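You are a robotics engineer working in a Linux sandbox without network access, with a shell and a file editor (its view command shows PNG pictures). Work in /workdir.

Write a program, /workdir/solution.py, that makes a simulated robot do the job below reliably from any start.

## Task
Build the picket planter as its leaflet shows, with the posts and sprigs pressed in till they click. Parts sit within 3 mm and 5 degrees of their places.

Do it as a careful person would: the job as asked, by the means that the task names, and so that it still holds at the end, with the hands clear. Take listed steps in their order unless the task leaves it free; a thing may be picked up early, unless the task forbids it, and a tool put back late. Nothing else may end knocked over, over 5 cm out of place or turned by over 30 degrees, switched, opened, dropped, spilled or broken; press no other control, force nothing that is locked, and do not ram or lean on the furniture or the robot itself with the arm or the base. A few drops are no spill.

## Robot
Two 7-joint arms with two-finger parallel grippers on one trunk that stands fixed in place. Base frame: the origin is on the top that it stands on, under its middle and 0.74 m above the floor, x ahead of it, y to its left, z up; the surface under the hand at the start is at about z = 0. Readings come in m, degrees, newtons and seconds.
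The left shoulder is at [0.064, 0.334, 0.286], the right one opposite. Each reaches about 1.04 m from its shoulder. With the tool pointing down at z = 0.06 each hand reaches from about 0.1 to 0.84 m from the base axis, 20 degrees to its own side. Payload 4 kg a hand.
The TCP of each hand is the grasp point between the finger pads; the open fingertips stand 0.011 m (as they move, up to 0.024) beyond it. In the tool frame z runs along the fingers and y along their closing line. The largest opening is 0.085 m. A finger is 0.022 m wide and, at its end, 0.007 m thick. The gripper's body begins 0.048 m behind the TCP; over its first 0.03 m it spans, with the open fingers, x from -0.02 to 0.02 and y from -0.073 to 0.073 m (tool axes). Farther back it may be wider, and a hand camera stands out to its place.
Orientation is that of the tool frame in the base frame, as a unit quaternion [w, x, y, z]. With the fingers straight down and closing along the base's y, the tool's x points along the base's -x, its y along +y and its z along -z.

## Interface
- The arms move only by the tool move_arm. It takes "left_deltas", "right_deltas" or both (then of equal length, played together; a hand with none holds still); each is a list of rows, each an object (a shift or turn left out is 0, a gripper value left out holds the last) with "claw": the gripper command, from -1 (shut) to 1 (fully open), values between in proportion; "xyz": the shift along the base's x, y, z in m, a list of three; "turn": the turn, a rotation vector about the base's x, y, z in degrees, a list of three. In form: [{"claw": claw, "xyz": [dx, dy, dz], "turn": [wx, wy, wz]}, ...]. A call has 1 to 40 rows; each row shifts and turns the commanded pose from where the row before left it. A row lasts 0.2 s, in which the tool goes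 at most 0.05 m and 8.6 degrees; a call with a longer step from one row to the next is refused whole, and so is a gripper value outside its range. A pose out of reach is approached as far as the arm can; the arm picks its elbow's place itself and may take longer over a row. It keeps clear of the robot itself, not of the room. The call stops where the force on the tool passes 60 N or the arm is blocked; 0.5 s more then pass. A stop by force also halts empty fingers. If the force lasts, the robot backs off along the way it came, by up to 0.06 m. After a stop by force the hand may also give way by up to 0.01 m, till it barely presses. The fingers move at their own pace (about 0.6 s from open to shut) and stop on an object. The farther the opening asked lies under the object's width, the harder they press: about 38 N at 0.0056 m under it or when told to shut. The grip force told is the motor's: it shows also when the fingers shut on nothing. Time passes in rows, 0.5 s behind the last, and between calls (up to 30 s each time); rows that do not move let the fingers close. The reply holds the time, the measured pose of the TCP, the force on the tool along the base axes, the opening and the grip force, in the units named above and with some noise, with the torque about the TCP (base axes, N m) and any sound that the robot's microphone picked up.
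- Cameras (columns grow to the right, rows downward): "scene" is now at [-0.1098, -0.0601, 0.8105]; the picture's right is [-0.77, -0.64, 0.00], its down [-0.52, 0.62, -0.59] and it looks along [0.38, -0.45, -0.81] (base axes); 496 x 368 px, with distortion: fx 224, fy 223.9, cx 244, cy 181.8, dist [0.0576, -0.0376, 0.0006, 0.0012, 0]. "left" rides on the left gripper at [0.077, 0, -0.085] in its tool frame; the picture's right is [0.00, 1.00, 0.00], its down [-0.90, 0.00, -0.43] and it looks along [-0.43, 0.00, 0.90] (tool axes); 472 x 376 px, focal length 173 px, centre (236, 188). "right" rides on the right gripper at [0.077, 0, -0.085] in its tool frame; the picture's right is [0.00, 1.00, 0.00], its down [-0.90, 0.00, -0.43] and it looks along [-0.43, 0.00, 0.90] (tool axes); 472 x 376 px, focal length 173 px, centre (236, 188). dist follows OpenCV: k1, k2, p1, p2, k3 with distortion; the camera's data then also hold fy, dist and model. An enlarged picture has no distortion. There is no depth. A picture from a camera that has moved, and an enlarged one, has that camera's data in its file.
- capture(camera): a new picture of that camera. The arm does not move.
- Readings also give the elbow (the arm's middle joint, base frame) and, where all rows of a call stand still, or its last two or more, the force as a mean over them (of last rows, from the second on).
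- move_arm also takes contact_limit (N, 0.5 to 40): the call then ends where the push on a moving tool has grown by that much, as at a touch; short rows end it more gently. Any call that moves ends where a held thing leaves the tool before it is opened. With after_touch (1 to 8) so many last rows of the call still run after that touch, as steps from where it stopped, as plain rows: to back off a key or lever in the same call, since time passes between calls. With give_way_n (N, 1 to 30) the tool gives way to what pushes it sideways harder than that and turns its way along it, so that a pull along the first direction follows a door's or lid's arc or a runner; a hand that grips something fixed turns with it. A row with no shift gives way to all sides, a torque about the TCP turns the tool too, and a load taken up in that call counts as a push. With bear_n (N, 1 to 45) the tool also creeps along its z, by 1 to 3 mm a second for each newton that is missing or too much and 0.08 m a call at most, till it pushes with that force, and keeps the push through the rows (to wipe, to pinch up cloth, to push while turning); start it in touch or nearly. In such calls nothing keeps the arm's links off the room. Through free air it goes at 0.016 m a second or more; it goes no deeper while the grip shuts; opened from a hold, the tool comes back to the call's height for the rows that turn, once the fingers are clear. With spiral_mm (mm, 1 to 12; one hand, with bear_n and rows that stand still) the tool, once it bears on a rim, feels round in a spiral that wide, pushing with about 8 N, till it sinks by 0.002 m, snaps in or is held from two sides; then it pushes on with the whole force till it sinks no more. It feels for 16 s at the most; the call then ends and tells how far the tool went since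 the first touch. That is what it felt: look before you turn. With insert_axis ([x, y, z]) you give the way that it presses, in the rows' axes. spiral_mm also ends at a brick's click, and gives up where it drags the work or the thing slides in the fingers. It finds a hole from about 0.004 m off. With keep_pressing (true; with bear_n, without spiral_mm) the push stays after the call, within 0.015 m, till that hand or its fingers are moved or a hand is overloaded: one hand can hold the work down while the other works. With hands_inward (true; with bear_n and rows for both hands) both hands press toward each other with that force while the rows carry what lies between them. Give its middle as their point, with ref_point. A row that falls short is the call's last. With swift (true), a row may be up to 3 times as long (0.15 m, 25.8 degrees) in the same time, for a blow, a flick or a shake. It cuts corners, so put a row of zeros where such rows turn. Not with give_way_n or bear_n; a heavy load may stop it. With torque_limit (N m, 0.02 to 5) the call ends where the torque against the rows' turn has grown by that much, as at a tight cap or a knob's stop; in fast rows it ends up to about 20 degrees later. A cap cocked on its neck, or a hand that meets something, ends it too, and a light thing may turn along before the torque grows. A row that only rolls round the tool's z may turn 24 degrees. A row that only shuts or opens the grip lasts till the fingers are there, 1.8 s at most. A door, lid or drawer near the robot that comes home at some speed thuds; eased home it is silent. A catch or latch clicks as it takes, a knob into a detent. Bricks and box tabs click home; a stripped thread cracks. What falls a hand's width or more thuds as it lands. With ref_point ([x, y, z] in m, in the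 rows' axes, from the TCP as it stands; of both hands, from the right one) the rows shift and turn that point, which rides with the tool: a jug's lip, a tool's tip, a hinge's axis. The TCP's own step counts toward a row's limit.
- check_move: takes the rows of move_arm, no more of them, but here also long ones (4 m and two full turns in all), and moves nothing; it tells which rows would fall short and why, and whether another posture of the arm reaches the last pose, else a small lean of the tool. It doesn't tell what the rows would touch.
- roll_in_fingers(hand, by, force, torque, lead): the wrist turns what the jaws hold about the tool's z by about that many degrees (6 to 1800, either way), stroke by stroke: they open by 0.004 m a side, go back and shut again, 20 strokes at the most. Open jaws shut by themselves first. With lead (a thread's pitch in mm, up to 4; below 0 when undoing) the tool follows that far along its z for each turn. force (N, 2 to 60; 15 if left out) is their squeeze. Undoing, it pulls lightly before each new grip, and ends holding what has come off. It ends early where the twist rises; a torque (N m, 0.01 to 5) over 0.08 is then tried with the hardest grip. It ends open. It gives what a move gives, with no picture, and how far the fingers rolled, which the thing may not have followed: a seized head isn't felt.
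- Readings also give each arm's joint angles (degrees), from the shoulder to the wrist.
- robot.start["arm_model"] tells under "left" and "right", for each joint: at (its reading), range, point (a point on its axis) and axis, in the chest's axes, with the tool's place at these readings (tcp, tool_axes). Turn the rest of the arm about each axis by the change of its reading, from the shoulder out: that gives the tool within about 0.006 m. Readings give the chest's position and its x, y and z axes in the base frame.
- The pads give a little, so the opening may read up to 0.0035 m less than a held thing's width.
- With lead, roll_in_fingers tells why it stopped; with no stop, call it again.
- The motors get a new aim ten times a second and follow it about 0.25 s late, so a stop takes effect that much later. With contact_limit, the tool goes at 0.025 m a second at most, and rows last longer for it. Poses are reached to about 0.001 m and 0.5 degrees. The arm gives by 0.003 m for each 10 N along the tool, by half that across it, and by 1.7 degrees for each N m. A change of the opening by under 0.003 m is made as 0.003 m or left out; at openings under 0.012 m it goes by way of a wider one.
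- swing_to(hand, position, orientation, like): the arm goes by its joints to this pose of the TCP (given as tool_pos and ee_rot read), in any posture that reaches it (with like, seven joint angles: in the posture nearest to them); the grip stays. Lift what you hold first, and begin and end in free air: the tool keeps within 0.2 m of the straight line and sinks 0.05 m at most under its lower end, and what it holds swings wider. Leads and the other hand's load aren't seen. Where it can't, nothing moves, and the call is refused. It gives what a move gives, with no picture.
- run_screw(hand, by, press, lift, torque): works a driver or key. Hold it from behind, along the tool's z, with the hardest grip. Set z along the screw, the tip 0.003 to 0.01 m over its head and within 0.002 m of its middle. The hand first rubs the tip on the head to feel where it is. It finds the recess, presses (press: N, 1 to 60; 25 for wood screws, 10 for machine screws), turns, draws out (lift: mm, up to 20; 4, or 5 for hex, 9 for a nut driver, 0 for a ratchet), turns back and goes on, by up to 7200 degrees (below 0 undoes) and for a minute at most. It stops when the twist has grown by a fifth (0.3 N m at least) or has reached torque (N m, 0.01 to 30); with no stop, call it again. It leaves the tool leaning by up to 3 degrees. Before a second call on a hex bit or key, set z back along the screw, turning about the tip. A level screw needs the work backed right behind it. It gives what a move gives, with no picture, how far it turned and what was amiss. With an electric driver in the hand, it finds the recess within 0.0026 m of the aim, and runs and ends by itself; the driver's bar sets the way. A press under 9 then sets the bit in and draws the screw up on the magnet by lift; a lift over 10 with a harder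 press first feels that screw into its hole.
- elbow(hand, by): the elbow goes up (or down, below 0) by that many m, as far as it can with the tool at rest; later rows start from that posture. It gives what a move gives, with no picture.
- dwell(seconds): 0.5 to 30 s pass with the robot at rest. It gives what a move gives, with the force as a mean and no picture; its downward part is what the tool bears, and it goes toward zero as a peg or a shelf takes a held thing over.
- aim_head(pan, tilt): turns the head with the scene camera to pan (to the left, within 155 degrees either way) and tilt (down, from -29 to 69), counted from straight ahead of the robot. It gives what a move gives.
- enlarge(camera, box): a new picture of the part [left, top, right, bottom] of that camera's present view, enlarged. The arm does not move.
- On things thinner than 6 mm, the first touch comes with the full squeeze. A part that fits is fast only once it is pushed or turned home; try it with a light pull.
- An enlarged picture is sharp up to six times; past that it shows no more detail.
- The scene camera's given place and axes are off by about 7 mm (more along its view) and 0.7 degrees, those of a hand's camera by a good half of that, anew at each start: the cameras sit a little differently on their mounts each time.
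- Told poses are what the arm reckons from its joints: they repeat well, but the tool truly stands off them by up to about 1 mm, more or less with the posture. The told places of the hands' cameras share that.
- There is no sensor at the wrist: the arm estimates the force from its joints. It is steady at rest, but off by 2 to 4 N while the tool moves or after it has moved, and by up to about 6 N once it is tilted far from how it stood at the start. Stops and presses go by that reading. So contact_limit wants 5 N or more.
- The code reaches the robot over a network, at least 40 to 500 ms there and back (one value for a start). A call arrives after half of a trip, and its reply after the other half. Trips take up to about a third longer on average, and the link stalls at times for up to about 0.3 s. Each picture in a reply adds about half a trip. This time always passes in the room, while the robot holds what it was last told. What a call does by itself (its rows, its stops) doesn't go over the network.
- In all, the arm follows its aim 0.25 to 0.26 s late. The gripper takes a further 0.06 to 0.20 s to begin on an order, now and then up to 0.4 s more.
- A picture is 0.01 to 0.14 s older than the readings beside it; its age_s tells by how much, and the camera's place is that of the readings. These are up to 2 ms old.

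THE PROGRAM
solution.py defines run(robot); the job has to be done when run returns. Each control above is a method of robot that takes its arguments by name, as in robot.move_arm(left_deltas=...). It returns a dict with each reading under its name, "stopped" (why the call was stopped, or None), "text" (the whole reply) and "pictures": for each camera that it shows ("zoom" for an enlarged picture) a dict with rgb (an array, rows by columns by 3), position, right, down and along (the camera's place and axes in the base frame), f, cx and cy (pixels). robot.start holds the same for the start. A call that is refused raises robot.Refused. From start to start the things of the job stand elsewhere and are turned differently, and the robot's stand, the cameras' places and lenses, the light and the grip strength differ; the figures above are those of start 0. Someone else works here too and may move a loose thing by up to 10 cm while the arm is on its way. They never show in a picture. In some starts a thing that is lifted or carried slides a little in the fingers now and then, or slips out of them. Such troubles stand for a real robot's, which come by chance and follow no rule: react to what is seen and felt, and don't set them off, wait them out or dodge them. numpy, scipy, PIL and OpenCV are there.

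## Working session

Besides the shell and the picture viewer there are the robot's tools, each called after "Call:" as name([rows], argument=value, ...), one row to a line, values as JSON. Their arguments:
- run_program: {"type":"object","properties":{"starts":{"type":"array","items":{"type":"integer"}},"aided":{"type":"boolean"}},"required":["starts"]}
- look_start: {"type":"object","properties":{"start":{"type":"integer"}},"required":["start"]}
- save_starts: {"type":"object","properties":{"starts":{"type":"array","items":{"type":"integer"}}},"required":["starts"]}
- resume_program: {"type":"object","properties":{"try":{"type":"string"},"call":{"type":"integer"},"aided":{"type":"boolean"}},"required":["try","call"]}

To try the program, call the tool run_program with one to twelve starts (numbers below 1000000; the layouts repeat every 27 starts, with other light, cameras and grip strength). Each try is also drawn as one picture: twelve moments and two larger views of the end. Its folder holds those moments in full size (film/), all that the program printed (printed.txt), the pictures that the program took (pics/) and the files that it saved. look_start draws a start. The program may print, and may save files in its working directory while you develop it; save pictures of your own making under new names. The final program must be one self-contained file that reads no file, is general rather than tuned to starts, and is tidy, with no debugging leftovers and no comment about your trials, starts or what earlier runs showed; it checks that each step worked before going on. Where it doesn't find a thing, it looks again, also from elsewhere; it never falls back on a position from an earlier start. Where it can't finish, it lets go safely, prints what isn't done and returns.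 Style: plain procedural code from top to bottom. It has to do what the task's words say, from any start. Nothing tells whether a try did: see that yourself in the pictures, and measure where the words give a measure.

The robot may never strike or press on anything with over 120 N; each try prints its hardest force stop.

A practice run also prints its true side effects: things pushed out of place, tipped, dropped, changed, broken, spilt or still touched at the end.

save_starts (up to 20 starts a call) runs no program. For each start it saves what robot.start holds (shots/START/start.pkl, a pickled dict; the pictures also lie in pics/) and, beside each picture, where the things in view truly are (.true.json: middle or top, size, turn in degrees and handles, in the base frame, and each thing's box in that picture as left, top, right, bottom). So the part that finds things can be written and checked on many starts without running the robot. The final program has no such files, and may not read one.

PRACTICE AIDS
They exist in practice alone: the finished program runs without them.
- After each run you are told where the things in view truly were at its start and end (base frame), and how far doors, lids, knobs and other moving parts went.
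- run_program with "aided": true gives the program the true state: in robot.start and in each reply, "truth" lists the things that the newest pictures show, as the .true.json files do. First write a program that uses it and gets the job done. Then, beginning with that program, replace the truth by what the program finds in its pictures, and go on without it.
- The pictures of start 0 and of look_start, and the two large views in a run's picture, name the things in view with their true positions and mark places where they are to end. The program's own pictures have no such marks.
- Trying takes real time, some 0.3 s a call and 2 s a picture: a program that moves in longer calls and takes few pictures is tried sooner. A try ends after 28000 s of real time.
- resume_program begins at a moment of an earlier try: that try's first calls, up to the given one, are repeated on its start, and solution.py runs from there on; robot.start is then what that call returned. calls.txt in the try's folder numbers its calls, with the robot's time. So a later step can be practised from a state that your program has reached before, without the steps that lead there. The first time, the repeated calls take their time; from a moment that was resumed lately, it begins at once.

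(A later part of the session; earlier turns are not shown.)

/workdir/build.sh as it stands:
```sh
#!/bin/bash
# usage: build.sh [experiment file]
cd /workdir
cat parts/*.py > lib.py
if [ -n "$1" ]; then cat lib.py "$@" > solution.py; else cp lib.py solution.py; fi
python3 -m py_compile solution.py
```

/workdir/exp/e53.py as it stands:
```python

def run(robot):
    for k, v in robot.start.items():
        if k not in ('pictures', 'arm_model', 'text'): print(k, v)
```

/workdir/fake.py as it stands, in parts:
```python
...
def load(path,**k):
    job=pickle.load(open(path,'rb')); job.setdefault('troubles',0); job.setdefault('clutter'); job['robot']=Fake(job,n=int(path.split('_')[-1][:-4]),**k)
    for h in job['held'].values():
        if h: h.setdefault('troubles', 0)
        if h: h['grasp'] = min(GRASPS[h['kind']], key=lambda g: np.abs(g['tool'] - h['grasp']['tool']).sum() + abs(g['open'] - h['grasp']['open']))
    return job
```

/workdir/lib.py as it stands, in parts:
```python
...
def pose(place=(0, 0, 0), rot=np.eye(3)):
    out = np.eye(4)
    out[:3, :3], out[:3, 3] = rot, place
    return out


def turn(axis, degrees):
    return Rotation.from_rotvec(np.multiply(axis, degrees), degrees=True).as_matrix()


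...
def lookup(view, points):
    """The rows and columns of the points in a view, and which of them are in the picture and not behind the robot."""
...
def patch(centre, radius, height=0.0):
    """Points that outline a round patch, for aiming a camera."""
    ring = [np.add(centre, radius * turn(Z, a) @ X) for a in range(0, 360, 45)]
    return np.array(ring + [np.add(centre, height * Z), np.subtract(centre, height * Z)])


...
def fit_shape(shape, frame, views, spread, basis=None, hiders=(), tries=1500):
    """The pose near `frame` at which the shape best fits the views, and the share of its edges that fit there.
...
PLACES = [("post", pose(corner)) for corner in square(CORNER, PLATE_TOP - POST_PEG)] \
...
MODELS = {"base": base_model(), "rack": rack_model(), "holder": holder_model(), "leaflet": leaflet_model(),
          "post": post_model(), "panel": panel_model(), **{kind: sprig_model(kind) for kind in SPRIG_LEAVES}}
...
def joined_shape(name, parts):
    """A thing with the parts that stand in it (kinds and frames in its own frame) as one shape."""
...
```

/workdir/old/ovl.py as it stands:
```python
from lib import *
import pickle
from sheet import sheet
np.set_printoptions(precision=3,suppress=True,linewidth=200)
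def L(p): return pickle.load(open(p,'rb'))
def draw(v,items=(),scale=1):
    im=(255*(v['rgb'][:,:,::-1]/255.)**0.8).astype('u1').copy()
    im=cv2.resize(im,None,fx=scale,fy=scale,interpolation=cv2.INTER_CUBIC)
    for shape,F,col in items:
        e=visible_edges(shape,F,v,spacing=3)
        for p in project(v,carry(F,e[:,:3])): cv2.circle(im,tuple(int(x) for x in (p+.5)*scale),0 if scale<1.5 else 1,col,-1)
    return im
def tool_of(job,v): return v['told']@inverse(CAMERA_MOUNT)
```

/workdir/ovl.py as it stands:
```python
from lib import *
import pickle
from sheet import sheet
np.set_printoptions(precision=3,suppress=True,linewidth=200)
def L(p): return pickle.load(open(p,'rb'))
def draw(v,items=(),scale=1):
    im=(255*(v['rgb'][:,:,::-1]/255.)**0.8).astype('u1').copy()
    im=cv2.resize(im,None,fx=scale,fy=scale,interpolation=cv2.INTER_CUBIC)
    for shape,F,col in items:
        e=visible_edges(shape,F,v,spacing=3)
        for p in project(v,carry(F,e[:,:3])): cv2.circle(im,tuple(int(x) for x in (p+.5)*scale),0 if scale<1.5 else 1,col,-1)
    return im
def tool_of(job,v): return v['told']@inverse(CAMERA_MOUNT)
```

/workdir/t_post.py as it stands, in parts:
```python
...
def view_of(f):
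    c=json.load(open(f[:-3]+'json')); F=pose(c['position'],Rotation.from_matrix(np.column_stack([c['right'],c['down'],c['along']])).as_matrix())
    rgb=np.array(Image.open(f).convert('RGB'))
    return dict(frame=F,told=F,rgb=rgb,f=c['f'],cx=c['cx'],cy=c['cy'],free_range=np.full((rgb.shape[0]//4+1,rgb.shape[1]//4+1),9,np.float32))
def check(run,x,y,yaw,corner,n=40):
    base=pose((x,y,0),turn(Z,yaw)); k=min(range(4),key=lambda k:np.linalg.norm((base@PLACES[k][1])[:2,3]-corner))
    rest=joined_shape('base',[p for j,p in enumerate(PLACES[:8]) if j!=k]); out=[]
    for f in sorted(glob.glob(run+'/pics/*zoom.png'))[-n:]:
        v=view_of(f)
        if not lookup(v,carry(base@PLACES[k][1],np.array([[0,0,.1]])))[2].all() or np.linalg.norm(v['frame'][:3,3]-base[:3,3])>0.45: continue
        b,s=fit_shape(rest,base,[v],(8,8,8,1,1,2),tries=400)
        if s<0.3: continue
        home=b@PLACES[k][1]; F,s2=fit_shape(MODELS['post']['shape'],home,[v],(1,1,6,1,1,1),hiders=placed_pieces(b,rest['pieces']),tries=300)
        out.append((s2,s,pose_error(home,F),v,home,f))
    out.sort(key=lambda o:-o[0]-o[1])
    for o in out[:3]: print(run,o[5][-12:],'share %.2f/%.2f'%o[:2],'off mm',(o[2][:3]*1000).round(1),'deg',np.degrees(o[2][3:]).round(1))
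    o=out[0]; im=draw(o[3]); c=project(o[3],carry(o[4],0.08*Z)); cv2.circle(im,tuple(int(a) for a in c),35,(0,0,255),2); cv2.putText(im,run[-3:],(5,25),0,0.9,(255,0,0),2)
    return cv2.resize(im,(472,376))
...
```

View /workdir/tmp/a.png

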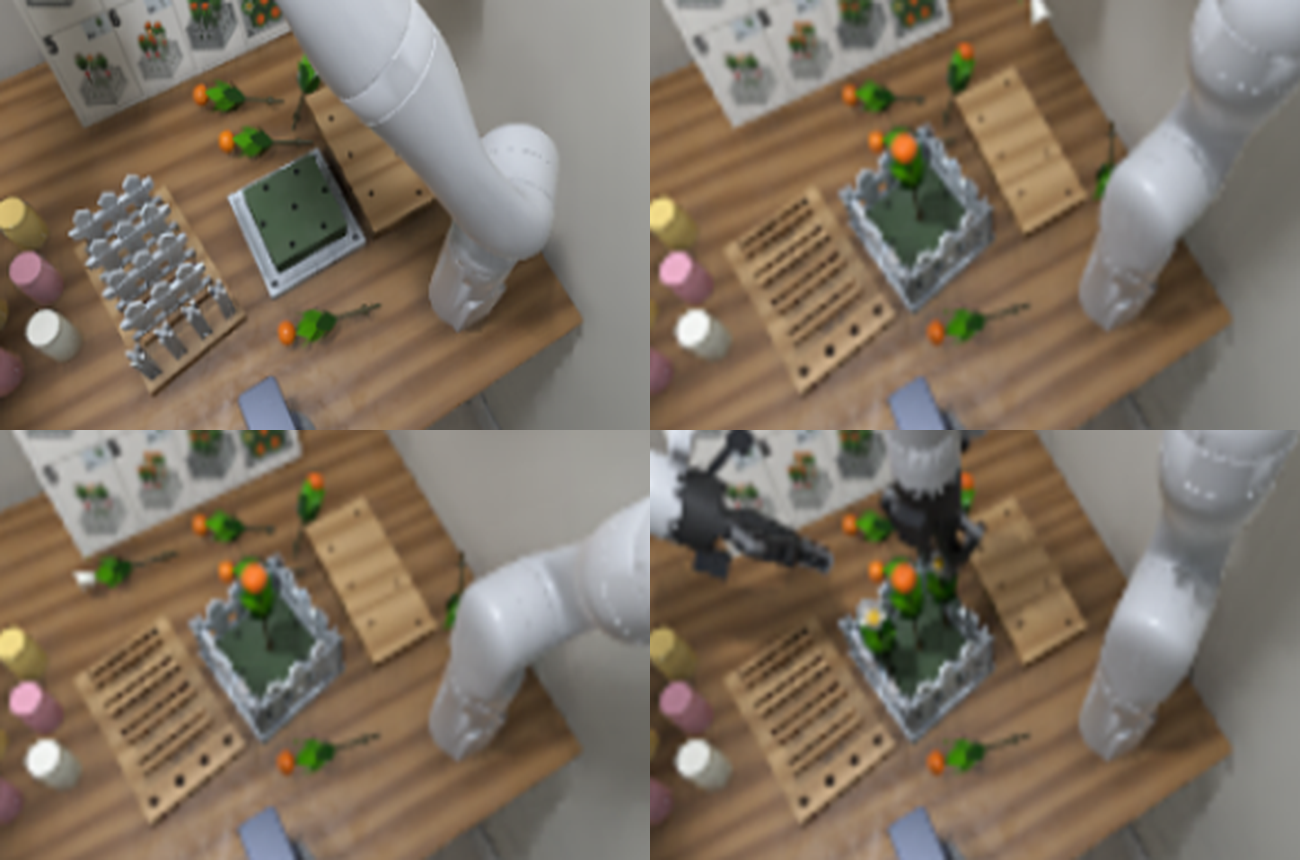

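```bash
cd /workdir && python3 - <<'E'
from PIL import Image
ims=[Image.open('runs/048_start124/film/'+n) for n in ('00_0s.png','01_74s.png','02_145s.png','03_232s.png','04_325s.png','05_512s.png')]
w,h=ims[0].size; print(w,h)
box=(int(w*.3),int(h*.28),int(w*.65),int(h*.62))
out=Image.new('RGB',(1500,660))
for k,im in enumerate(ims): out.paste(im.crop(box).resize((500,330),Image.LANCZOS),(500*(k%3),330*(k//3)))
out.save('tmp/a.png')
E
cat > tmp/w9.py <<'E'
import sys; sys.path.insert(0,'/workdir')
from t_post import *
run='runs/048_start124'
shape=MODELS['base']['shape']
for f in sorted(glob.glob(run+'/pics/*zoom.png'))[:70]:
    v=view_of(f)
    best=[]
    for x,y,yaw in ((0.277,-0.11,-78),(0.275,-0.15,-90)):
        base=pose((x,y,0),turn(Z,yaw))
        if not lookup(v,patch(base[:3,3],0.06))[2].all(): continue
        b,s=fit_shape(shape,base,[v],(15,15,1,.3,.3,5),tries=500); best.append((s,b))
    if best:
        s,b=max(best,key=lambda t:t[0])
        if s>0.3: print(f[-12:],'%.2f'%s,b[:2,3].round(3),round(np.degrees(np.arctan2(b[1,0],b[0,0])),1))
E
timeout 500 python3 tmp/w9.py
```

```text
640 400
018_zoom.png 0.62 [ 0.269 -0.148] -89.6
024_zoom.png 0.59 [ 0.274 -0.15 ] -89.6
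026_zoom.png 0.66 [ 0.272 -0.15 ] -89.4
029_zoom.png 0.48 [ 0.271 -0.148] -89.5
033_zoom.png 0.45 [ 0.277 -0.151] -89.3
037_zoom.png 0.50 [ 0.271 -0.155] -89.3
042_zoom.png 0.87 [ 0.267 -0.151] -89.6
046_zoom.png 0.85 [ 0.271 -0.159] -89.6
050_zoom.png 0.88 [ 0.28  -0.153] -89.5
070_zoom.png 0.30 [ 0.273 -0.15 ] -89.5
107_zoom.png 0.61 [ 0.281 -0.149] -89.3
111_zoom.png 0.64 [ 0.281 -0.149] -89.3
148_zoom.png 0.68 [ 0.27  -0.147] -89.1
244_zoom.png 0.70 [ 0.271 -0.158] -89.4
245_zoom.png 0.33 [ 0.273 -0.147] -88.6
248_zoom.png 0.69 [ 0.27  -0.157] -89.5
249_zoom.png 0.32 [ 0.273 -0.148] -89.0
257_zoom.png 0.73 [ 0.27  -0.157] -89.5
294_zoom.png 0.63 [ 0.266 -0.15 ] -89.3
295_zoom.png 0.40 [ 0.27  -0.151] -89.2
302_zoom.png 0.71 [ 0.265 -0.149] -89.4
303_zoom.png 0.40 [ 0.27  -0.151] -89.2
306_zoom.png 0.67 [ 0.266 -0.15 ] -89.4
307_zoom.png 0.40 [ 0.27 -0.15] -89.2
314_zoom.png 0.64 [ 0.266 -0.15 ] -89.6
338_zoom.png 0.40 [ 0.271 -0.15 ] -88.8
342_zoom.png 0.40 [ 0.268 -0.149] -89.2
349_zoom.png 0.40 [ 0.268 -0.15 ] -89.3
359_zoom.png 0.36 [ 0.27  -0.148] -89.7
384_zoom.png 0.55 [ 0.266 -0.15 ] -89.4
388_zoom.png 0.55 [ 0.266 -0.149] -89.3
397_zoom.png 0.69 [ 0.267 -0.149] -89.4
418_zoom.png 0.35 [ 0.267 -0.154] -88.9
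444_zoom.png 0.56 [ 0.27  -0.145] -89.4
445_zoom.png 0.30 [ 0.266 -0.15 ] -89.7
```

View /workdir/tmp/a.png

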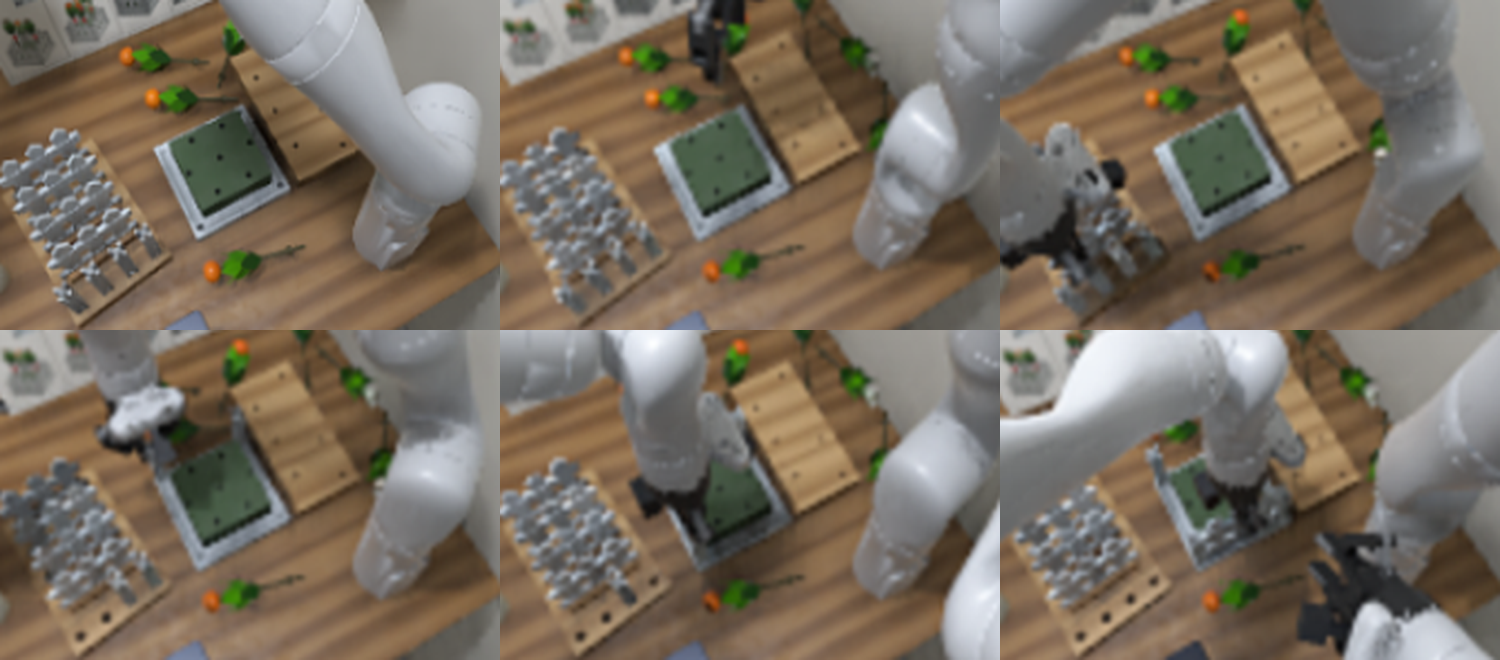

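```bash
cd /workdir && cat > tmp/w9.py <<'E'
import sys; sys.path.insert(0,'/workdir')
from t_post import *
run='runs/048_start124'
shape=joined_shape('base',PLACES[:8])
for f in sorted(glob.glob(run+'/pics/*zoom.png')):
    n=int(f[-12:-9])
    if not 330<n<620: continue
    v=view_of(f)
    best=[]
    for x,y,yaw in ((0.277,-0.11,-78),(0.268,-0.15,-89.4)):
        base=pose((x,y,0),turn(Z,yaw))
        if lookup(v,patch(base[:3,3],0.06))[2].mean()<0.7: continue
        b,s=fit_shape(shape,base,[v],(12,12,1,.3,.3,4),tries=400); best.append((s,b))
    if best:
        print(n,*['| %.2f %s %.1f'%(s,b[:2,3].round(3),np.degrees(np.arctan2(b[1,0],b[0,0]))) for s,b in best])
E
timeout 560 python3 tmp/w9.py;  awk '$1>370 && $1<440' runs/048_start124/calls.txt | awk '{printf "%s:%s:%s  ", $1,$2,substr($4,1,5)}'
```

```text
338 | 0.11 [ 0.271 -0.126] -82.7 | 0.29 [ 0.268 -0.153] -89.7
342 | 0.10 [ 0.282 -0.122] -74.0 | 0.29 [ 0.267 -0.152] -90.1
349 | 0.10 [ 0.265 -0.102] -82.7 | 0.30 [ 0.267 -0.152] -90.2
359 | 0.13 [ 0.262 -0.107] -82.5 | 0.30 [ 0.271 -0.153] -89.3
384 | 0.11 [ 0.265 -0.123] -81.0 | 0.50 [ 0.266 -0.15 ] -89.6
385 | 0.12 [ 0.27  -0.123] -81.0 | 0.41 [ 0.271 -0.155] -89.7
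388 | 0.10 [ 0.267 -0.124] -80.2 | 0.50 [ 0.267 -0.15 ] -89.6
389 | 0.13 [ 0.265 -0.12 ] -82.2 | 0.43 [ 0.271 -0.155] -89.7
397 | 0.11 [ 0.265 -0.126] -80.7 | 0.53 [ 0.267 -0.15 ] -89.6
418 | 0.12 [ 0.272 -0.123] -79.9 | 0.42 [ 0.269 -0.155] -89.3
444 | 0.14 [ 0.266 -0.114] -82.1 | 0.50 [ 0.27  -0.145] -89.6
445 | 0.10 [ 0.264 -0.102] -83.3 | 0.43 [ 0.267 -0.151] -89.6
449 | 0.13 [ 0.269 -0.118] -80.5 | 0.50 [ 0.271 -0.145] -89.6
450 | 0.10 [ 0.271 -0.125] -81.2 | 0.46 [ 0.267 -0.151] -89.5
479 | 0.43 [ 0.28  -0.105] -77.8 | 0.12 [ 0.276 -0.149] -90.1
480 | 0.44 [ 0.276 -0.116] -77.8
484 | 0.38 [ 0.28  -0.116] -77.9 | 0.10 [ 0.271 -0.143] -89.5
487 | 0.51 [ 0.277 -0.112] -77.7 | 0.20 [ 0.279 -0.141] -85.5
489 | 0.52 [ 0.278 -0.109] -77.5 | 0.12 [ 0.272 -0.135] -88.2
494 | 0.38 [ 0.279 -0.113] -77.7 | 0.14 [ 0.274 -0.156] -85.2
496 | 0.34 [ 0.274 -0.11 ] -77.6 | 0.10 [ 0.271 -0.141] -86.8
499 | 0.53 [ 0.279 -0.105] -77.9 | 0.13 [ 0.28  -0.137] -85.3
501 | 0.53 [ 0.284 -0.113] -77.8 | 0.11 [ 0.279 -0.141] -85.5
503 | 0.50 [ 0.275 -0.118] -78.0 | 0.12 [ 0.271 -0.143] -88.9
513 | 0.44 [ 0.274 -0.114] -77.6 | 0.15 [ 0.275 -0.147] -85.9
515 | 0.38 [ 0.274 -0.115] -77.5 | 0.14 [ 0.279 -0.136] -90.2
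520 | 0.38 [ 0.277 -0.115] -77.9 | 0.15 [ 0.274 -0.135] -85.2
524 | 0.52 [ 0.277 -0.111] -77.8 | 0.19 [ 0.281 -0.16 ] -88.1
526 | 0.21 [ 0.277 -0.139] -85.3
528 | 0.38 [ 0.279 -0.113] -77.7 | 0.15 [ 0.282 -0.141] -86.6
530 | 0.36 [ 0.274 -0.111] -77.7 | 0.12 [ 0.279 -0.158] -84.5
533 | 0.50 [ 0.285 -0.113] -77.7 | 0.11 [ 0.271 -0.143] -91.1
536 | 0.49 [ 0.273 -0.105] -77.9 | 0.11 [ 0.278 -0.148] -85.3
538 | 0.52 [ 0.274 -0.106] -77.9 | 0.09 [ 0.278 -0.158] -86.3
565 | 0.47 [ 0.278 -0.108] -77.7
583 | 0.27 [ 0.282 -0.109] -77.8 | 0.10 [ 0.277 -0.146] -91.3
584 | 0.33 [ 0.282 -0.115] -78.2 | 0.07 [ 0.27  -0.159] -85.8
587 | 0.26 [ 0.282 -0.11 ] -77.9 | 0.10 [ 0.277 -0.146] -91.4
588 | 0.40 [ 0.281 -0.115] -78.2 | 0.10 [ 0.28  -0.134] -89.7
371:861.0:swing  372:861.1:enlar  373:861.3:enlar  374:862.6:move_  375:865.6:move_  376:866.9:move_  377:868.0:move_  378:869.7:move_  379:872.7:swing  380:873.6:swing  381:878.5:swing  382:883.0:swing  383:884.3:swing  384:890.0:swing  385:893.7:swing  386:896.2:swing  387:902.5:swing  388:904.7:swing  389:905.8:swing  390:908.4:swing  391:909.7:swing  392:911.2:swing  393:912.8:swing  394:915.1:swing  395:916.6:swing  396:917.5:swing  397:918.6:swing  398:918.7:enlar  399:918.9:enlar  400:927.3:move_  401:930.9:move_  402:931.0:enlar  403:931.2:enlar  404:939.7:move_  405:940.5:move_  406:944.9:move_  407:945.9:move_  408:946.7:move_  409:947.9:move_  410:949.5:move_  411:960.0:swing  412:961.1:swing  413:963.5:swing  414:964.9:swing  415:970.1:swing  416:970.2:enlar  417:976.8:move_  418:985.4:swing  419:985.5:enlar  420:989.8:move_  421:992.8:move_  422:993.8:move_  423:995.4:move_  424:996.8:move_  425:1000.6:swing  426:1003.1:swing  427:1003.9:move_  428:1016.5:swing  429:1016.6:enlar  430:1016.7:enlar  431:1018.8:enlar  432:1019.0:enlar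  433:1022.6:swing  434:1023.4:swing  435:1026.9:swing  436:1027.0:enlar  437:1029.8:swing  438:1029.9:enlar  439:1033.4:swing  
```

```bash
cd /workdir && ls runs/048_start124/pics | grep png | awk -F_ '$1>=440 && $1<=490' | tr '\n' ' '; python3 - <<'E'
from PIL import Image,ImageDraw
import glob,json
fs=[f for f in sorted(glob.glob('runs/048_start124/pics/*zoom.png')) if 449<=int(f[-12:-9])<=484]
out=Image.new('RGB',(1600,960))
for k,f in enumerate(fs[:12]):
    im=Image.open(f).convert('RGB').resize((400,320)); ImageDraw.Draw(im).text((4,4),f[-12:-9],fill='red'); out.paste(im,(400*(k%4),320*(k//4)))
    c=json.load(open(f[:-3]+'json')); print(f[-12:-9],[round(a,3) for a in c['position']],[round(a,2) for a in c['along']],{k:v for k,v in c.items() if k not in ('position','along','right','down')})
out.save('tmp/a.png')
E
```

```text
444_zoom.png 445_zoom.png 449_zoom.png 450_zoom.png 463_zoom.png 467_zoom.png 477_zoom.png 478_zoom.png 479_zoom.png 480_zoom.png 484_zoom.png 487_zoom.png 489_zoom.png 449 [0.226, -0.069, 0.325] [0.3, -0.53, -0.79] {'f': 405.4, 'cx': 227.8, 'cy': 286.6, 'age_s': 0.12}
450 [0.022, -0.25, 0.372] [0.77, 0.48, -0.42] {'f': 550.2, 'cx': 178.6, 'cy': 411.1, 'age_s': 0.12}
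463 [0.408, -0.345, 0.233] [0.24, -0.42, -0.87] {'f': 323.0, 'cx': 249.1, 'cy': 334.8, 'age_s': 0.105}
467 [0.536, -0.388, 0.158] [-0.67, -0.29, -0.68] {'f': 358.7, 'cx': 231.8, 'cy': 162.0, 'age_s': 0.12}
477 [0.431, 0.135, 0.375] [0.06, -0.92, -0.38] {'f': 981.9, 'cx': 233.2, 'cy': 347.2, 'age_s': 0.098}
478 [0.468, -0.24, 0.22] [-0.16, 0.95, -0.28] {'f': 283.0, 'cx': 231.1, 'cy': 98.7, 'age_s': 0.102}
479 [0.431, 0.135, 0.375] [0.06, -0.92, -0.38] {'f': 291.1, 'cx': 232.6, 'cy': 254.6, 'age_s': 0.101}
480 [0.468, -0.24, 0.22] [-0.16, 0.95, -0.28] {'f': 173.6, 'cx': 236.0, 'cy': 188.0, 'age_s': 0.095}
484 [0.472, -0.06, 0.435] [-0.32, 0.21, -0.92] {'f': 291.1, 'cx': 214.9, 'cy': 305.2, 'age_s': 0.107}
```

View /workdir/tmp/a.png

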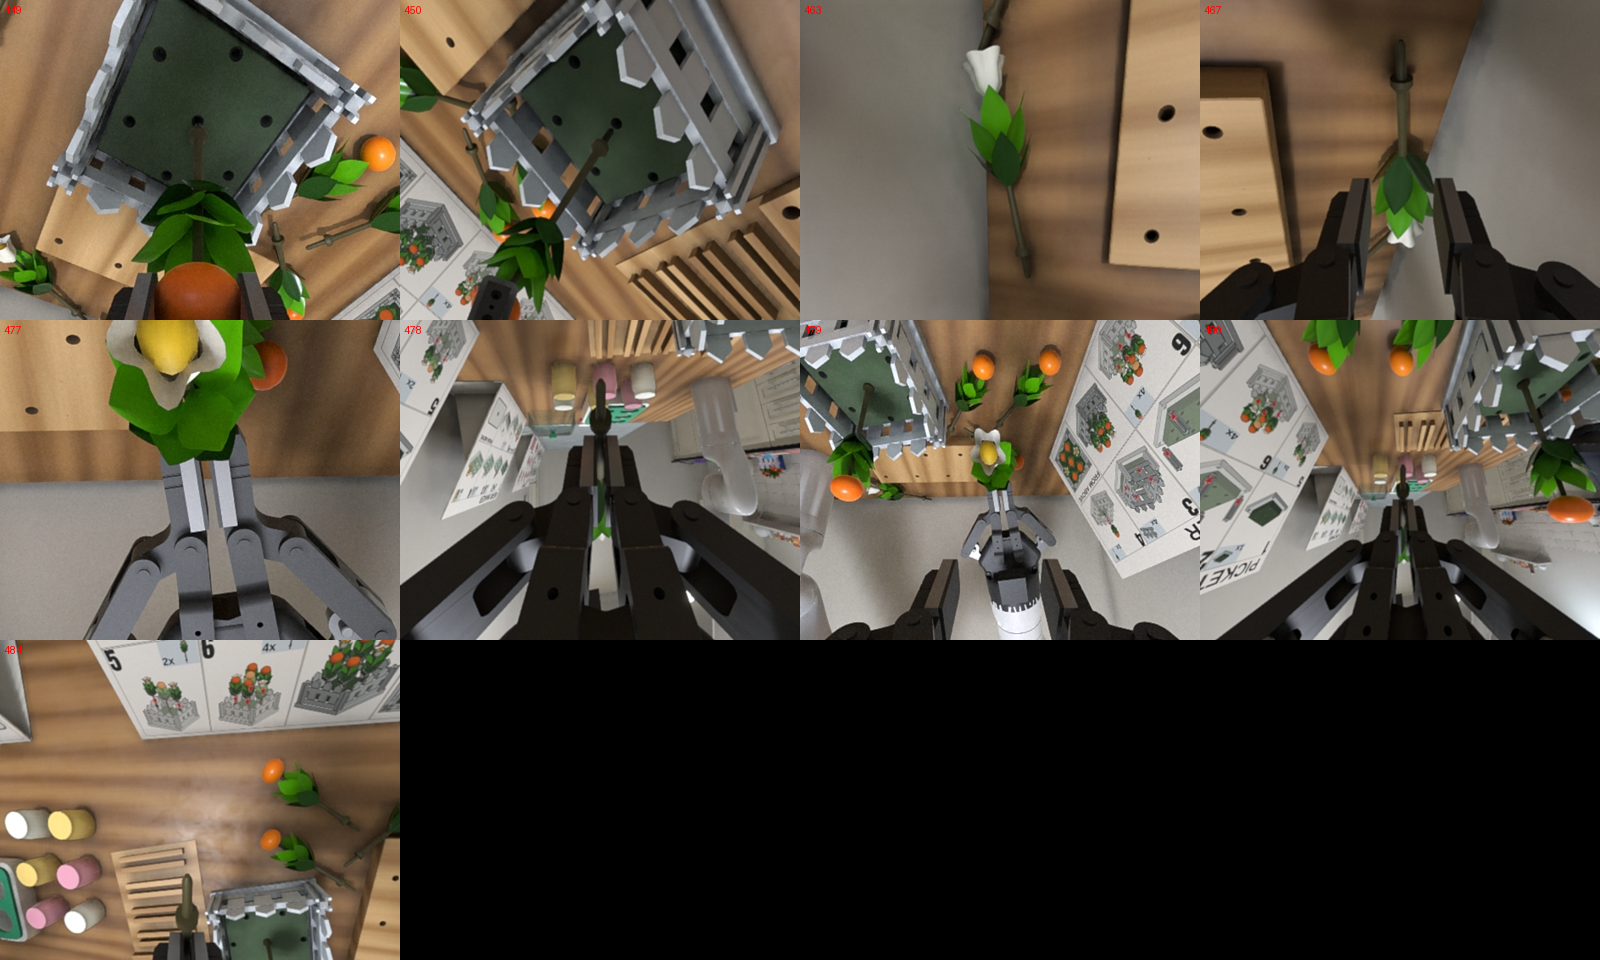

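```bash
cd /workdir && ls runs/048_start126/pics | grep png | awk -F_ '$1>=500 && $1<=560' | tr '\n' ' '; echo; grep enlarge runs/048_start126/calls.txt | awk '$1>495 && $1<540 {printf "%s ", $1}'; echo; grep -c enlarge runs/048_start126/calls.txt; ls runs/048_start126/pics | grep -c zoom.png;  ./build.sh exp/e53.py
```

```text
504_zoom.png 509_zoom.png 518_zoom.png 521_zoom.png 523_zoom.png 525_zoom.png 527_zoom.png 529_zoom.png 531_zoom.png 533_zoom.png 535_zoom.png 539_zoom.png 541_zoom.png 543_zoom.png 545_zoom.png 547_zoom.png 550_zoom.png 554_zoom.png 556_zoom.png 558_zoom.png 560_zoom.png 
498 500 502 504 508 514 526 528 530 532 535 537 
164
164
```

Call:
resume_program(try="048_start124", call=424)

```text
start 124: the program ran to its end; ended at 997 s after 0 calls; force stops 0; side effects: pp sprig1 is still touched; picture: runs/056_start124/film.png
truly, at the start (base frame, m): planter base middle [0.273, -0.151, 0.026], turned -90.0 degrees; fence panel middle [0.245, 0.071, 0.053], turned -81.0 degrees; fence panel middle [0.294, 0.079, 0.053], turned -81.0 degrees; fence panel middle [0.344, 0.087, 0.053], turned -81.0 degrees; fence panel middle [0.393, 0.095, 0.053], turned -81.0 degrees; corner post middle [0.18, 0.124, 0.058], turned -81.0 degrees; corner post middle [0.187, 0.082, 0.058], turned -81.0 degrees; corner post middle [0.194, 0.041, 0.058], turned -81.0 degrees; corner post middle [0.201, -0.001, 0.058], turned -81.0 degrees; tall mandarin sprig middle [0.459, -0.414, 0.017], turned 81.0 degrees; blossom sprig middle [0.381, -0.452, 0.018], turned -76.0 degrees; blossom sprig middle [0.219, -0.435, 0.018], turned -123.0 degrees; short mandarin sprig middle [0.402, -0.159, 0.025], turned 147.0 degrees; short mandarin sprig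 middle [0.116, -0.131, 0.025], turned 162.0 degrees; short mandarin sprig middle [0.457, -0.261, 0.025], turned 43.0 degrees; short mandarin sprig middle [0.492, -0.15, 0.025], turned 144.0 degrees
truly, at the end (base frame, m): planter base middle [0.272, -0.15, 0.026], turned -90.0 degrees; fence panel middle [0.345, -0.151, 0.068], turned -90.0 degrees; fence panel middle [0.272, -0.079, 0.068], turned -180.0 degrees; fence panel middle [0.273, -0.223, 0.068], turned -180.0 degrees; fence panel middle [0.201, -0.151, 0.068], turned -90.0 degrees; corner post middle [0.344, -0.078, 0.057], turned -89.0 degrees; corner post middle [0.344, -0.222, 0.057], turned 1.0 degrees; corner post middle [0.2, -0.222, 0.057], turned 90.0 degrees; corner post middle [0.2, -0.079, 0.057], turned -89.0 degrees; tall mandarin sprig middle [0.272, -0.15, 0.129], turned 17.0 degrees; blossom sprig middle [0.381, -0.452, 0.108], turned -76.0 degrees; blossom sprig middle [0.219, -0.435, 0.018], turned -123.0 degrees; short mandarin sprig middle [0.402, -0.159, 0.025], turned 147.0 degrees; short mandarin sprig middle [0.116, -0.131, 0.025], turned 162.0 degrees; short mandarin sprig middle [0.457, -0.261, 0.025], turned 43.0 degrees; short mandarin sprig middle [0.492, -0.15, 0.025], turned 144.0 degrees
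stopped None
time 996.8
left_tool_pos [0.3225, 0.3287, 0.6648]
left_ee_rot [0.39, -0.248, 0.88, -0.111]
left_contact_force [-3.0, 1.8, 1.6]
left_moment [-0.27, -0.27, -0.1]
left_opening 0.042
left_grasp_force 0.0
left_joint angles [3.0, -27.9, 0.4, 74.8, 2.0, 85.2, 146.7]
left_elbow [-0.136, 0.346, 0.6581]
right_tool_pos [0.4211, -0.4405, 0.1235]
right_ee_rot [0.133, 0.976, 0.075, -0.158]
right_contact_force [0.1, 1.6, 0.7]
right_moment [0.13, -0.17, 0.2]
right_opening 0.0047
right_grasp_force 36.3
right_joint angles [-2.0, 33.9, 1.6, 102.7, 19.0, 61.3, 0.3]
right_elbow [0.294, -0.344, 0.6351]
right joints allow a turn about the tool's z of [260.0, -220.0]
chest position [-0.0, -0.0001, 0.2859]
chest axes [[1.0, 0.0, 0.0], [0.0, 1.0, 0.0], [0.0, 0.0, 1.0]]
head pan, tilt [-29.1, 67.2]
```

```bash
cd /workdir && python3 - <<'E'
import glob
for run in ('048_start126','048_start124'):
    calls=[int(l.split()[0]) for l in open(f'runs/{run}/calls.txt') if 'enlarge' in l]
    pics=sorted(int(f.split('/')[-1].split('_')[0]) for f in glob.glob(f'runs/{run}/pics/*zoom.png'))
    d=[(c,p-c) for c,p in zip(calls,pics)]
    print(run,len(calls),len(pics),[d[k] for k in range(len(d)) if k==0 or d[k][1]!=d[k-1][1]])
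E
```

```text
048_start126 164 164 [(4, 1), (7, 2), (11, 3), (14, 4), (18, 5), (20, 6), (23, 8), (28, 9), (30, 10), (32, 11), (38, 13), (48, 16), (70, 20), (80, 22), (101, 24), (115, 26), (119, 27), (140, 28), (173, 32), (183, 33), (203, 35), (213, 36), (225, 37), (243, 38), (255, 39), (263, 40), (274, 41), (286, 42), (302, 43), (314, 44), (332, 45), (346, 47), (363, 48), (373, 49), (384, 50), (392, 51), (421, 52), (434, 53), (450, 54), (466, 55), (483, 56), (508, 57), (530, 58), (553, 60), (583, 61), (616, 62), (640, 63), (671, 64), (704, 66), (726, 68), (743, 69), (765, 71), (781, 72), (794, 73)]
048_start124 148 148 [(7, 2), (10, 3), (13, 5), (18, 6), (22, 7), (25, 8), (28, 9), (32, 10), (35, 11), (38, 12), (44, 14), (54, 16), (58, 17), (76, 20), (85, 21), (101, 24), (121, 26), (150, 29), (159, 30), (163, 31), (184, 33), (209, 35), (221, 36), (246, 38), (263, 39), (282, 40), (297, 41), (316, 42), (333, 43), (353, 44), (361, 45), (398, 46), (402, 47), (419, 48), (438, 49), (462, 50), (485, 51), (499, 52), (530, 53), (558, 54), (570, 55), (599, 56), (625, 58), (645, 59), (679, 60), (718, 63), (749, 64), (782, 65)]
```

Call:
resume_program(try="048_start124", call=426)

```text
start 124: the program ran to its end; ended at 1003 s after 0 calls; force stops 0; side effects: pp sprig1 is still touched; picture: runs/057_start124/film.png
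truly, at the start (base frame, m): planter base middle [0.273, -0.151, 0.026], turned -90.0 degrees; fence panel middle [0.245, 0.071, 0.053], turned -81.0 degrees; fence panel middle [0.294, 0.079, 0.053], turned -81.0 degrees; fence panel middle [0.344, 0.087, 0.053], turned -81.0 degrees; fence panel middle [0.393, 0.095, 0.053], turned -81.0 degrees; corner post middle [0.18, 0.124, 0.058], turned -81.0 degrees; corner post middle [0.187, 0.082, 0.058], turned -81.0 degrees; corner post middle [0.194, 0.041, 0.058], turned -81.0 degrees; corner post middle [0.201, -0.001, 0.058], turned -81.0 degrees; tall mandarin sprig middle [0.459, -0.414, 0.017], turned 81.0 degrees; blossom sprig middle [0.381, -0.452, 0.018], turned -76.0 degrees; blossom sprig middle [0.219, -0.435, 0.018], turned -123.0 degrees; short mandarin sprig middle [0.402, -0.159, 0.025], turned 147.0 degrees; short mandarin sprig middle [0.116, -0.131, 0.025], turned 162.0 degrees; short mandarin sprig middle [0.457, -0.261, 0.025], turned 43.0 degrees; short mandarin sprig middle [0.492, -0.15, 0.025], turned 144.0 degrees
truly, at the end (base frame, m): planter base middle [0.277, -0.11, 0.026], turned -78.0 degrees; fence panel middle [0.348, -0.096, 0.068], turned -78.0 degrees; fence panel middle [0.262, -0.04, 0.068], turned -168.0 degrees; fence panel middle [0.292, -0.181, 0.068], turned -168.0 degrees; fence panel middle [0.207, -0.125, 0.068], turned -78.0 degrees; corner post middle [0.332, -0.025, 0.057], turned -77.0 degrees; corner post middle [0.362, -0.166, 0.057], turned 12.0 degrees; corner post middle [0.221, -0.195, 0.057], turned 102.0 degrees; corner post middle [0.191, -0.055, 0.057], turned -78.0 degrees; tall mandarin sprig middle [0.277, -0.11, 0.129], turned 29.0 degrees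; blossom sprig middle [0.443, -0.079, 0.22], turned -158.0 degrees; blossom sprig middle [0.219, -0.435, 0.018], turned -123.0 degrees; short mandarin sprig middle [0.402, -0.159, 0.025], turned 147.0 degrees; short mandarin sprig middle [0.116, -0.131, 0.025], turned 162.0 degrees; short mandarin sprig middle [0.457, -0.261, 0.025], turned 43.0 degrees; short mandarin sprig middle [0.492, -0.15, 0.025], turned 144.0 degrees
stopped None
time 1003.1
left_tool_pos [0.3224, 0.3288, 0.6648]
left_ee_rot [0.39, -0.249, 0.879, -0.111]
left_contact_force [-3.2, 1.8, 1.4]
left_moment [-0.26, -0.29, -0.08]
left_opening 0.042
left_grasp_force 0.0
left_joint angles [3.0, -27.9, 0.5, 74.8, 2.0, 85.2, 146.7]
left_elbow [-0.136, 0.346, 0.6581]
right_tool_pos [0.4503, -0.1264, 0.2207]
right_ee_rot [-0.248, 0.683, -0.603, -0.329]
right_contact_force [0.4, 1.0, -0.1]
right_moment [-0.22, -0.54, -0.03]
right_opening 0.0047
right_grasp_force 36.5
right_joint angles [-4.5, 30.8, -1.7, 104.2, -49.7, 70.0, -51.4]
right_elbow [0.274, -0.352, 0.6471]
chest position [-0.0, -0.0001, 0.2859]
chest axes [[1.0, 0.0, 0.0], [0.0, 1.0, 0.0], [0.0, 0.0, 1.0]]
head pan, tilt [-29.1, 67.2]
```

Call:
resume_program(try="048_start124", call=425)

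```text
start 124: the program ran to its end; ended at 1001 s after 0 calls; force stops 0; side effects: pp sprig1 is still touched; picture: runs/058_start124/film.png
truly, at the start (base frame, m): planter base middle [0.273, -0.151, 0.026], turned -90.0 degrees; fence panel middle [0.245, 0.071, 0.053], turned -81.0 degrees; fence panel middle [0.294, 0.079, 0.053], turned -81.0 degrees; fence panel middle [0.344, 0.087, 0.053], turned -81.0 degrees; fence panel middle [0.393, 0.095, 0.053], turned -81.0 degrees; corner post middle [0.18, 0.124, 0.058], turned -81.0 degrees; corner post middle [0.187, 0.082, 0.058], turned -81.0 degrees; corner post middle [0.194, 0.041, 0.058], turned -81.0 degrees; corner post middle [0.201, -0.001, 0.058], turned -81.0 degrees; tall mandarin sprig middle [0.459, -0.414, 0.017], turned 81.0 degrees; blossom sprig middle [0.381, -0.452, 0.018], turned -76.0 degrees; blossom sprig middle [0.219, -0.435, 0.018], turned -123.0 degrees; short mandarin sprig middle [0.402, -0.159, 0.025], turned 147.0 degrees; short mandarin sprig middle [0.116, -0.131, 0.025], turned 162.0 degrees; short mandarin sprig middle [0.457, -0.261, 0.025], turned 43.0 degrees; short mandarin sprig middle [0.492, -0.15, 0.025], turned 144.0 degrees
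truly, at the end (base frame, m): planter base middle [0.273, -0.141, 0.026], turned -87.0 degrees; fence panel middle [0.346, -0.138, 0.068], turned -87.0 degrees; fence panel middle [0.27, -0.069, 0.068], turned -177.0 degrees; fence panel middle [0.277, -0.212, 0.068], turned -177.0 degrees; fence panel middle [0.202, -0.144, 0.068], turned -87.0 degrees; corner post middle [0.341, -0.065, 0.057], turned -86.0 degrees; corner post middle [0.348, -0.209, 0.057], turned 3.0 degrees; corner post middle [0.205, -0.216, 0.057], turned 93.0 degrees; corner post middle [0.197, -0.072, 0.057], turned -87.0 degrees; tall mandarin sprig middle [0.273, -0.141, 0.129], turned 20.0 degrees; blossom sprig middle [0.367, -0.243, 0.124], turned -122.0 degrees; blossom sprig middle [0.219, -0.435, 0.018], turned -123.0 degrees; short mandarin sprig middle [0.402, -0.159, 0.025], turned 147.0 degrees; short mandarin sprig middle [0.116, -0.131, 0.025], turned 162.0 degrees; short mandarin sprig middle [0.457, -0.261, 0.025], turned 43.0 degrees; short mandarin sprig middle [0.492, -0.15, 0.025], turned 144.0 degrees
stopped None
time 1000.6
left_tool_pos [0.3224, 0.3288, 0.6648]
left_ee_rot [0.39, -0.249, 0.88, -0.111]
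left_contact_force [-3.2, 1.8, 1.7]
left_moment [-0.26, -0.25, -0.09]
left_opening 0.042
left_grasp_force 0.0
left_joint angles [3.0, -27.9, 0.5, 74.8, 2.0, 85.2, 146.7]
left_elbow [-0.136, 0.346, 0.6581]
right_tool_pos [0.4008, -0.2699, 0.1374]
right_ee_rot [-0.073, 0.915, -0.336, -0.209]
right_contact_force [2.8, -4.9, 1.9]
right_moment [0.06, -0.28, 0.31]
right_opening 0.0047
right_grasp_force 36.5
right_joint angles [-2.9, 32.3, 0.7, 103.3, -16.4, 66.5, -27.2]
right_elbow [0.284, -0.347, 0.6411]
chest position [-0.0, -0.0001, 0.2859]
chest axes [[1.0, 0.0, 0.0], [0.0, 1.0, 0.0], [0.0, 0.0, 1.0]]
head pan, tilt [-29.1, 67.2]
```

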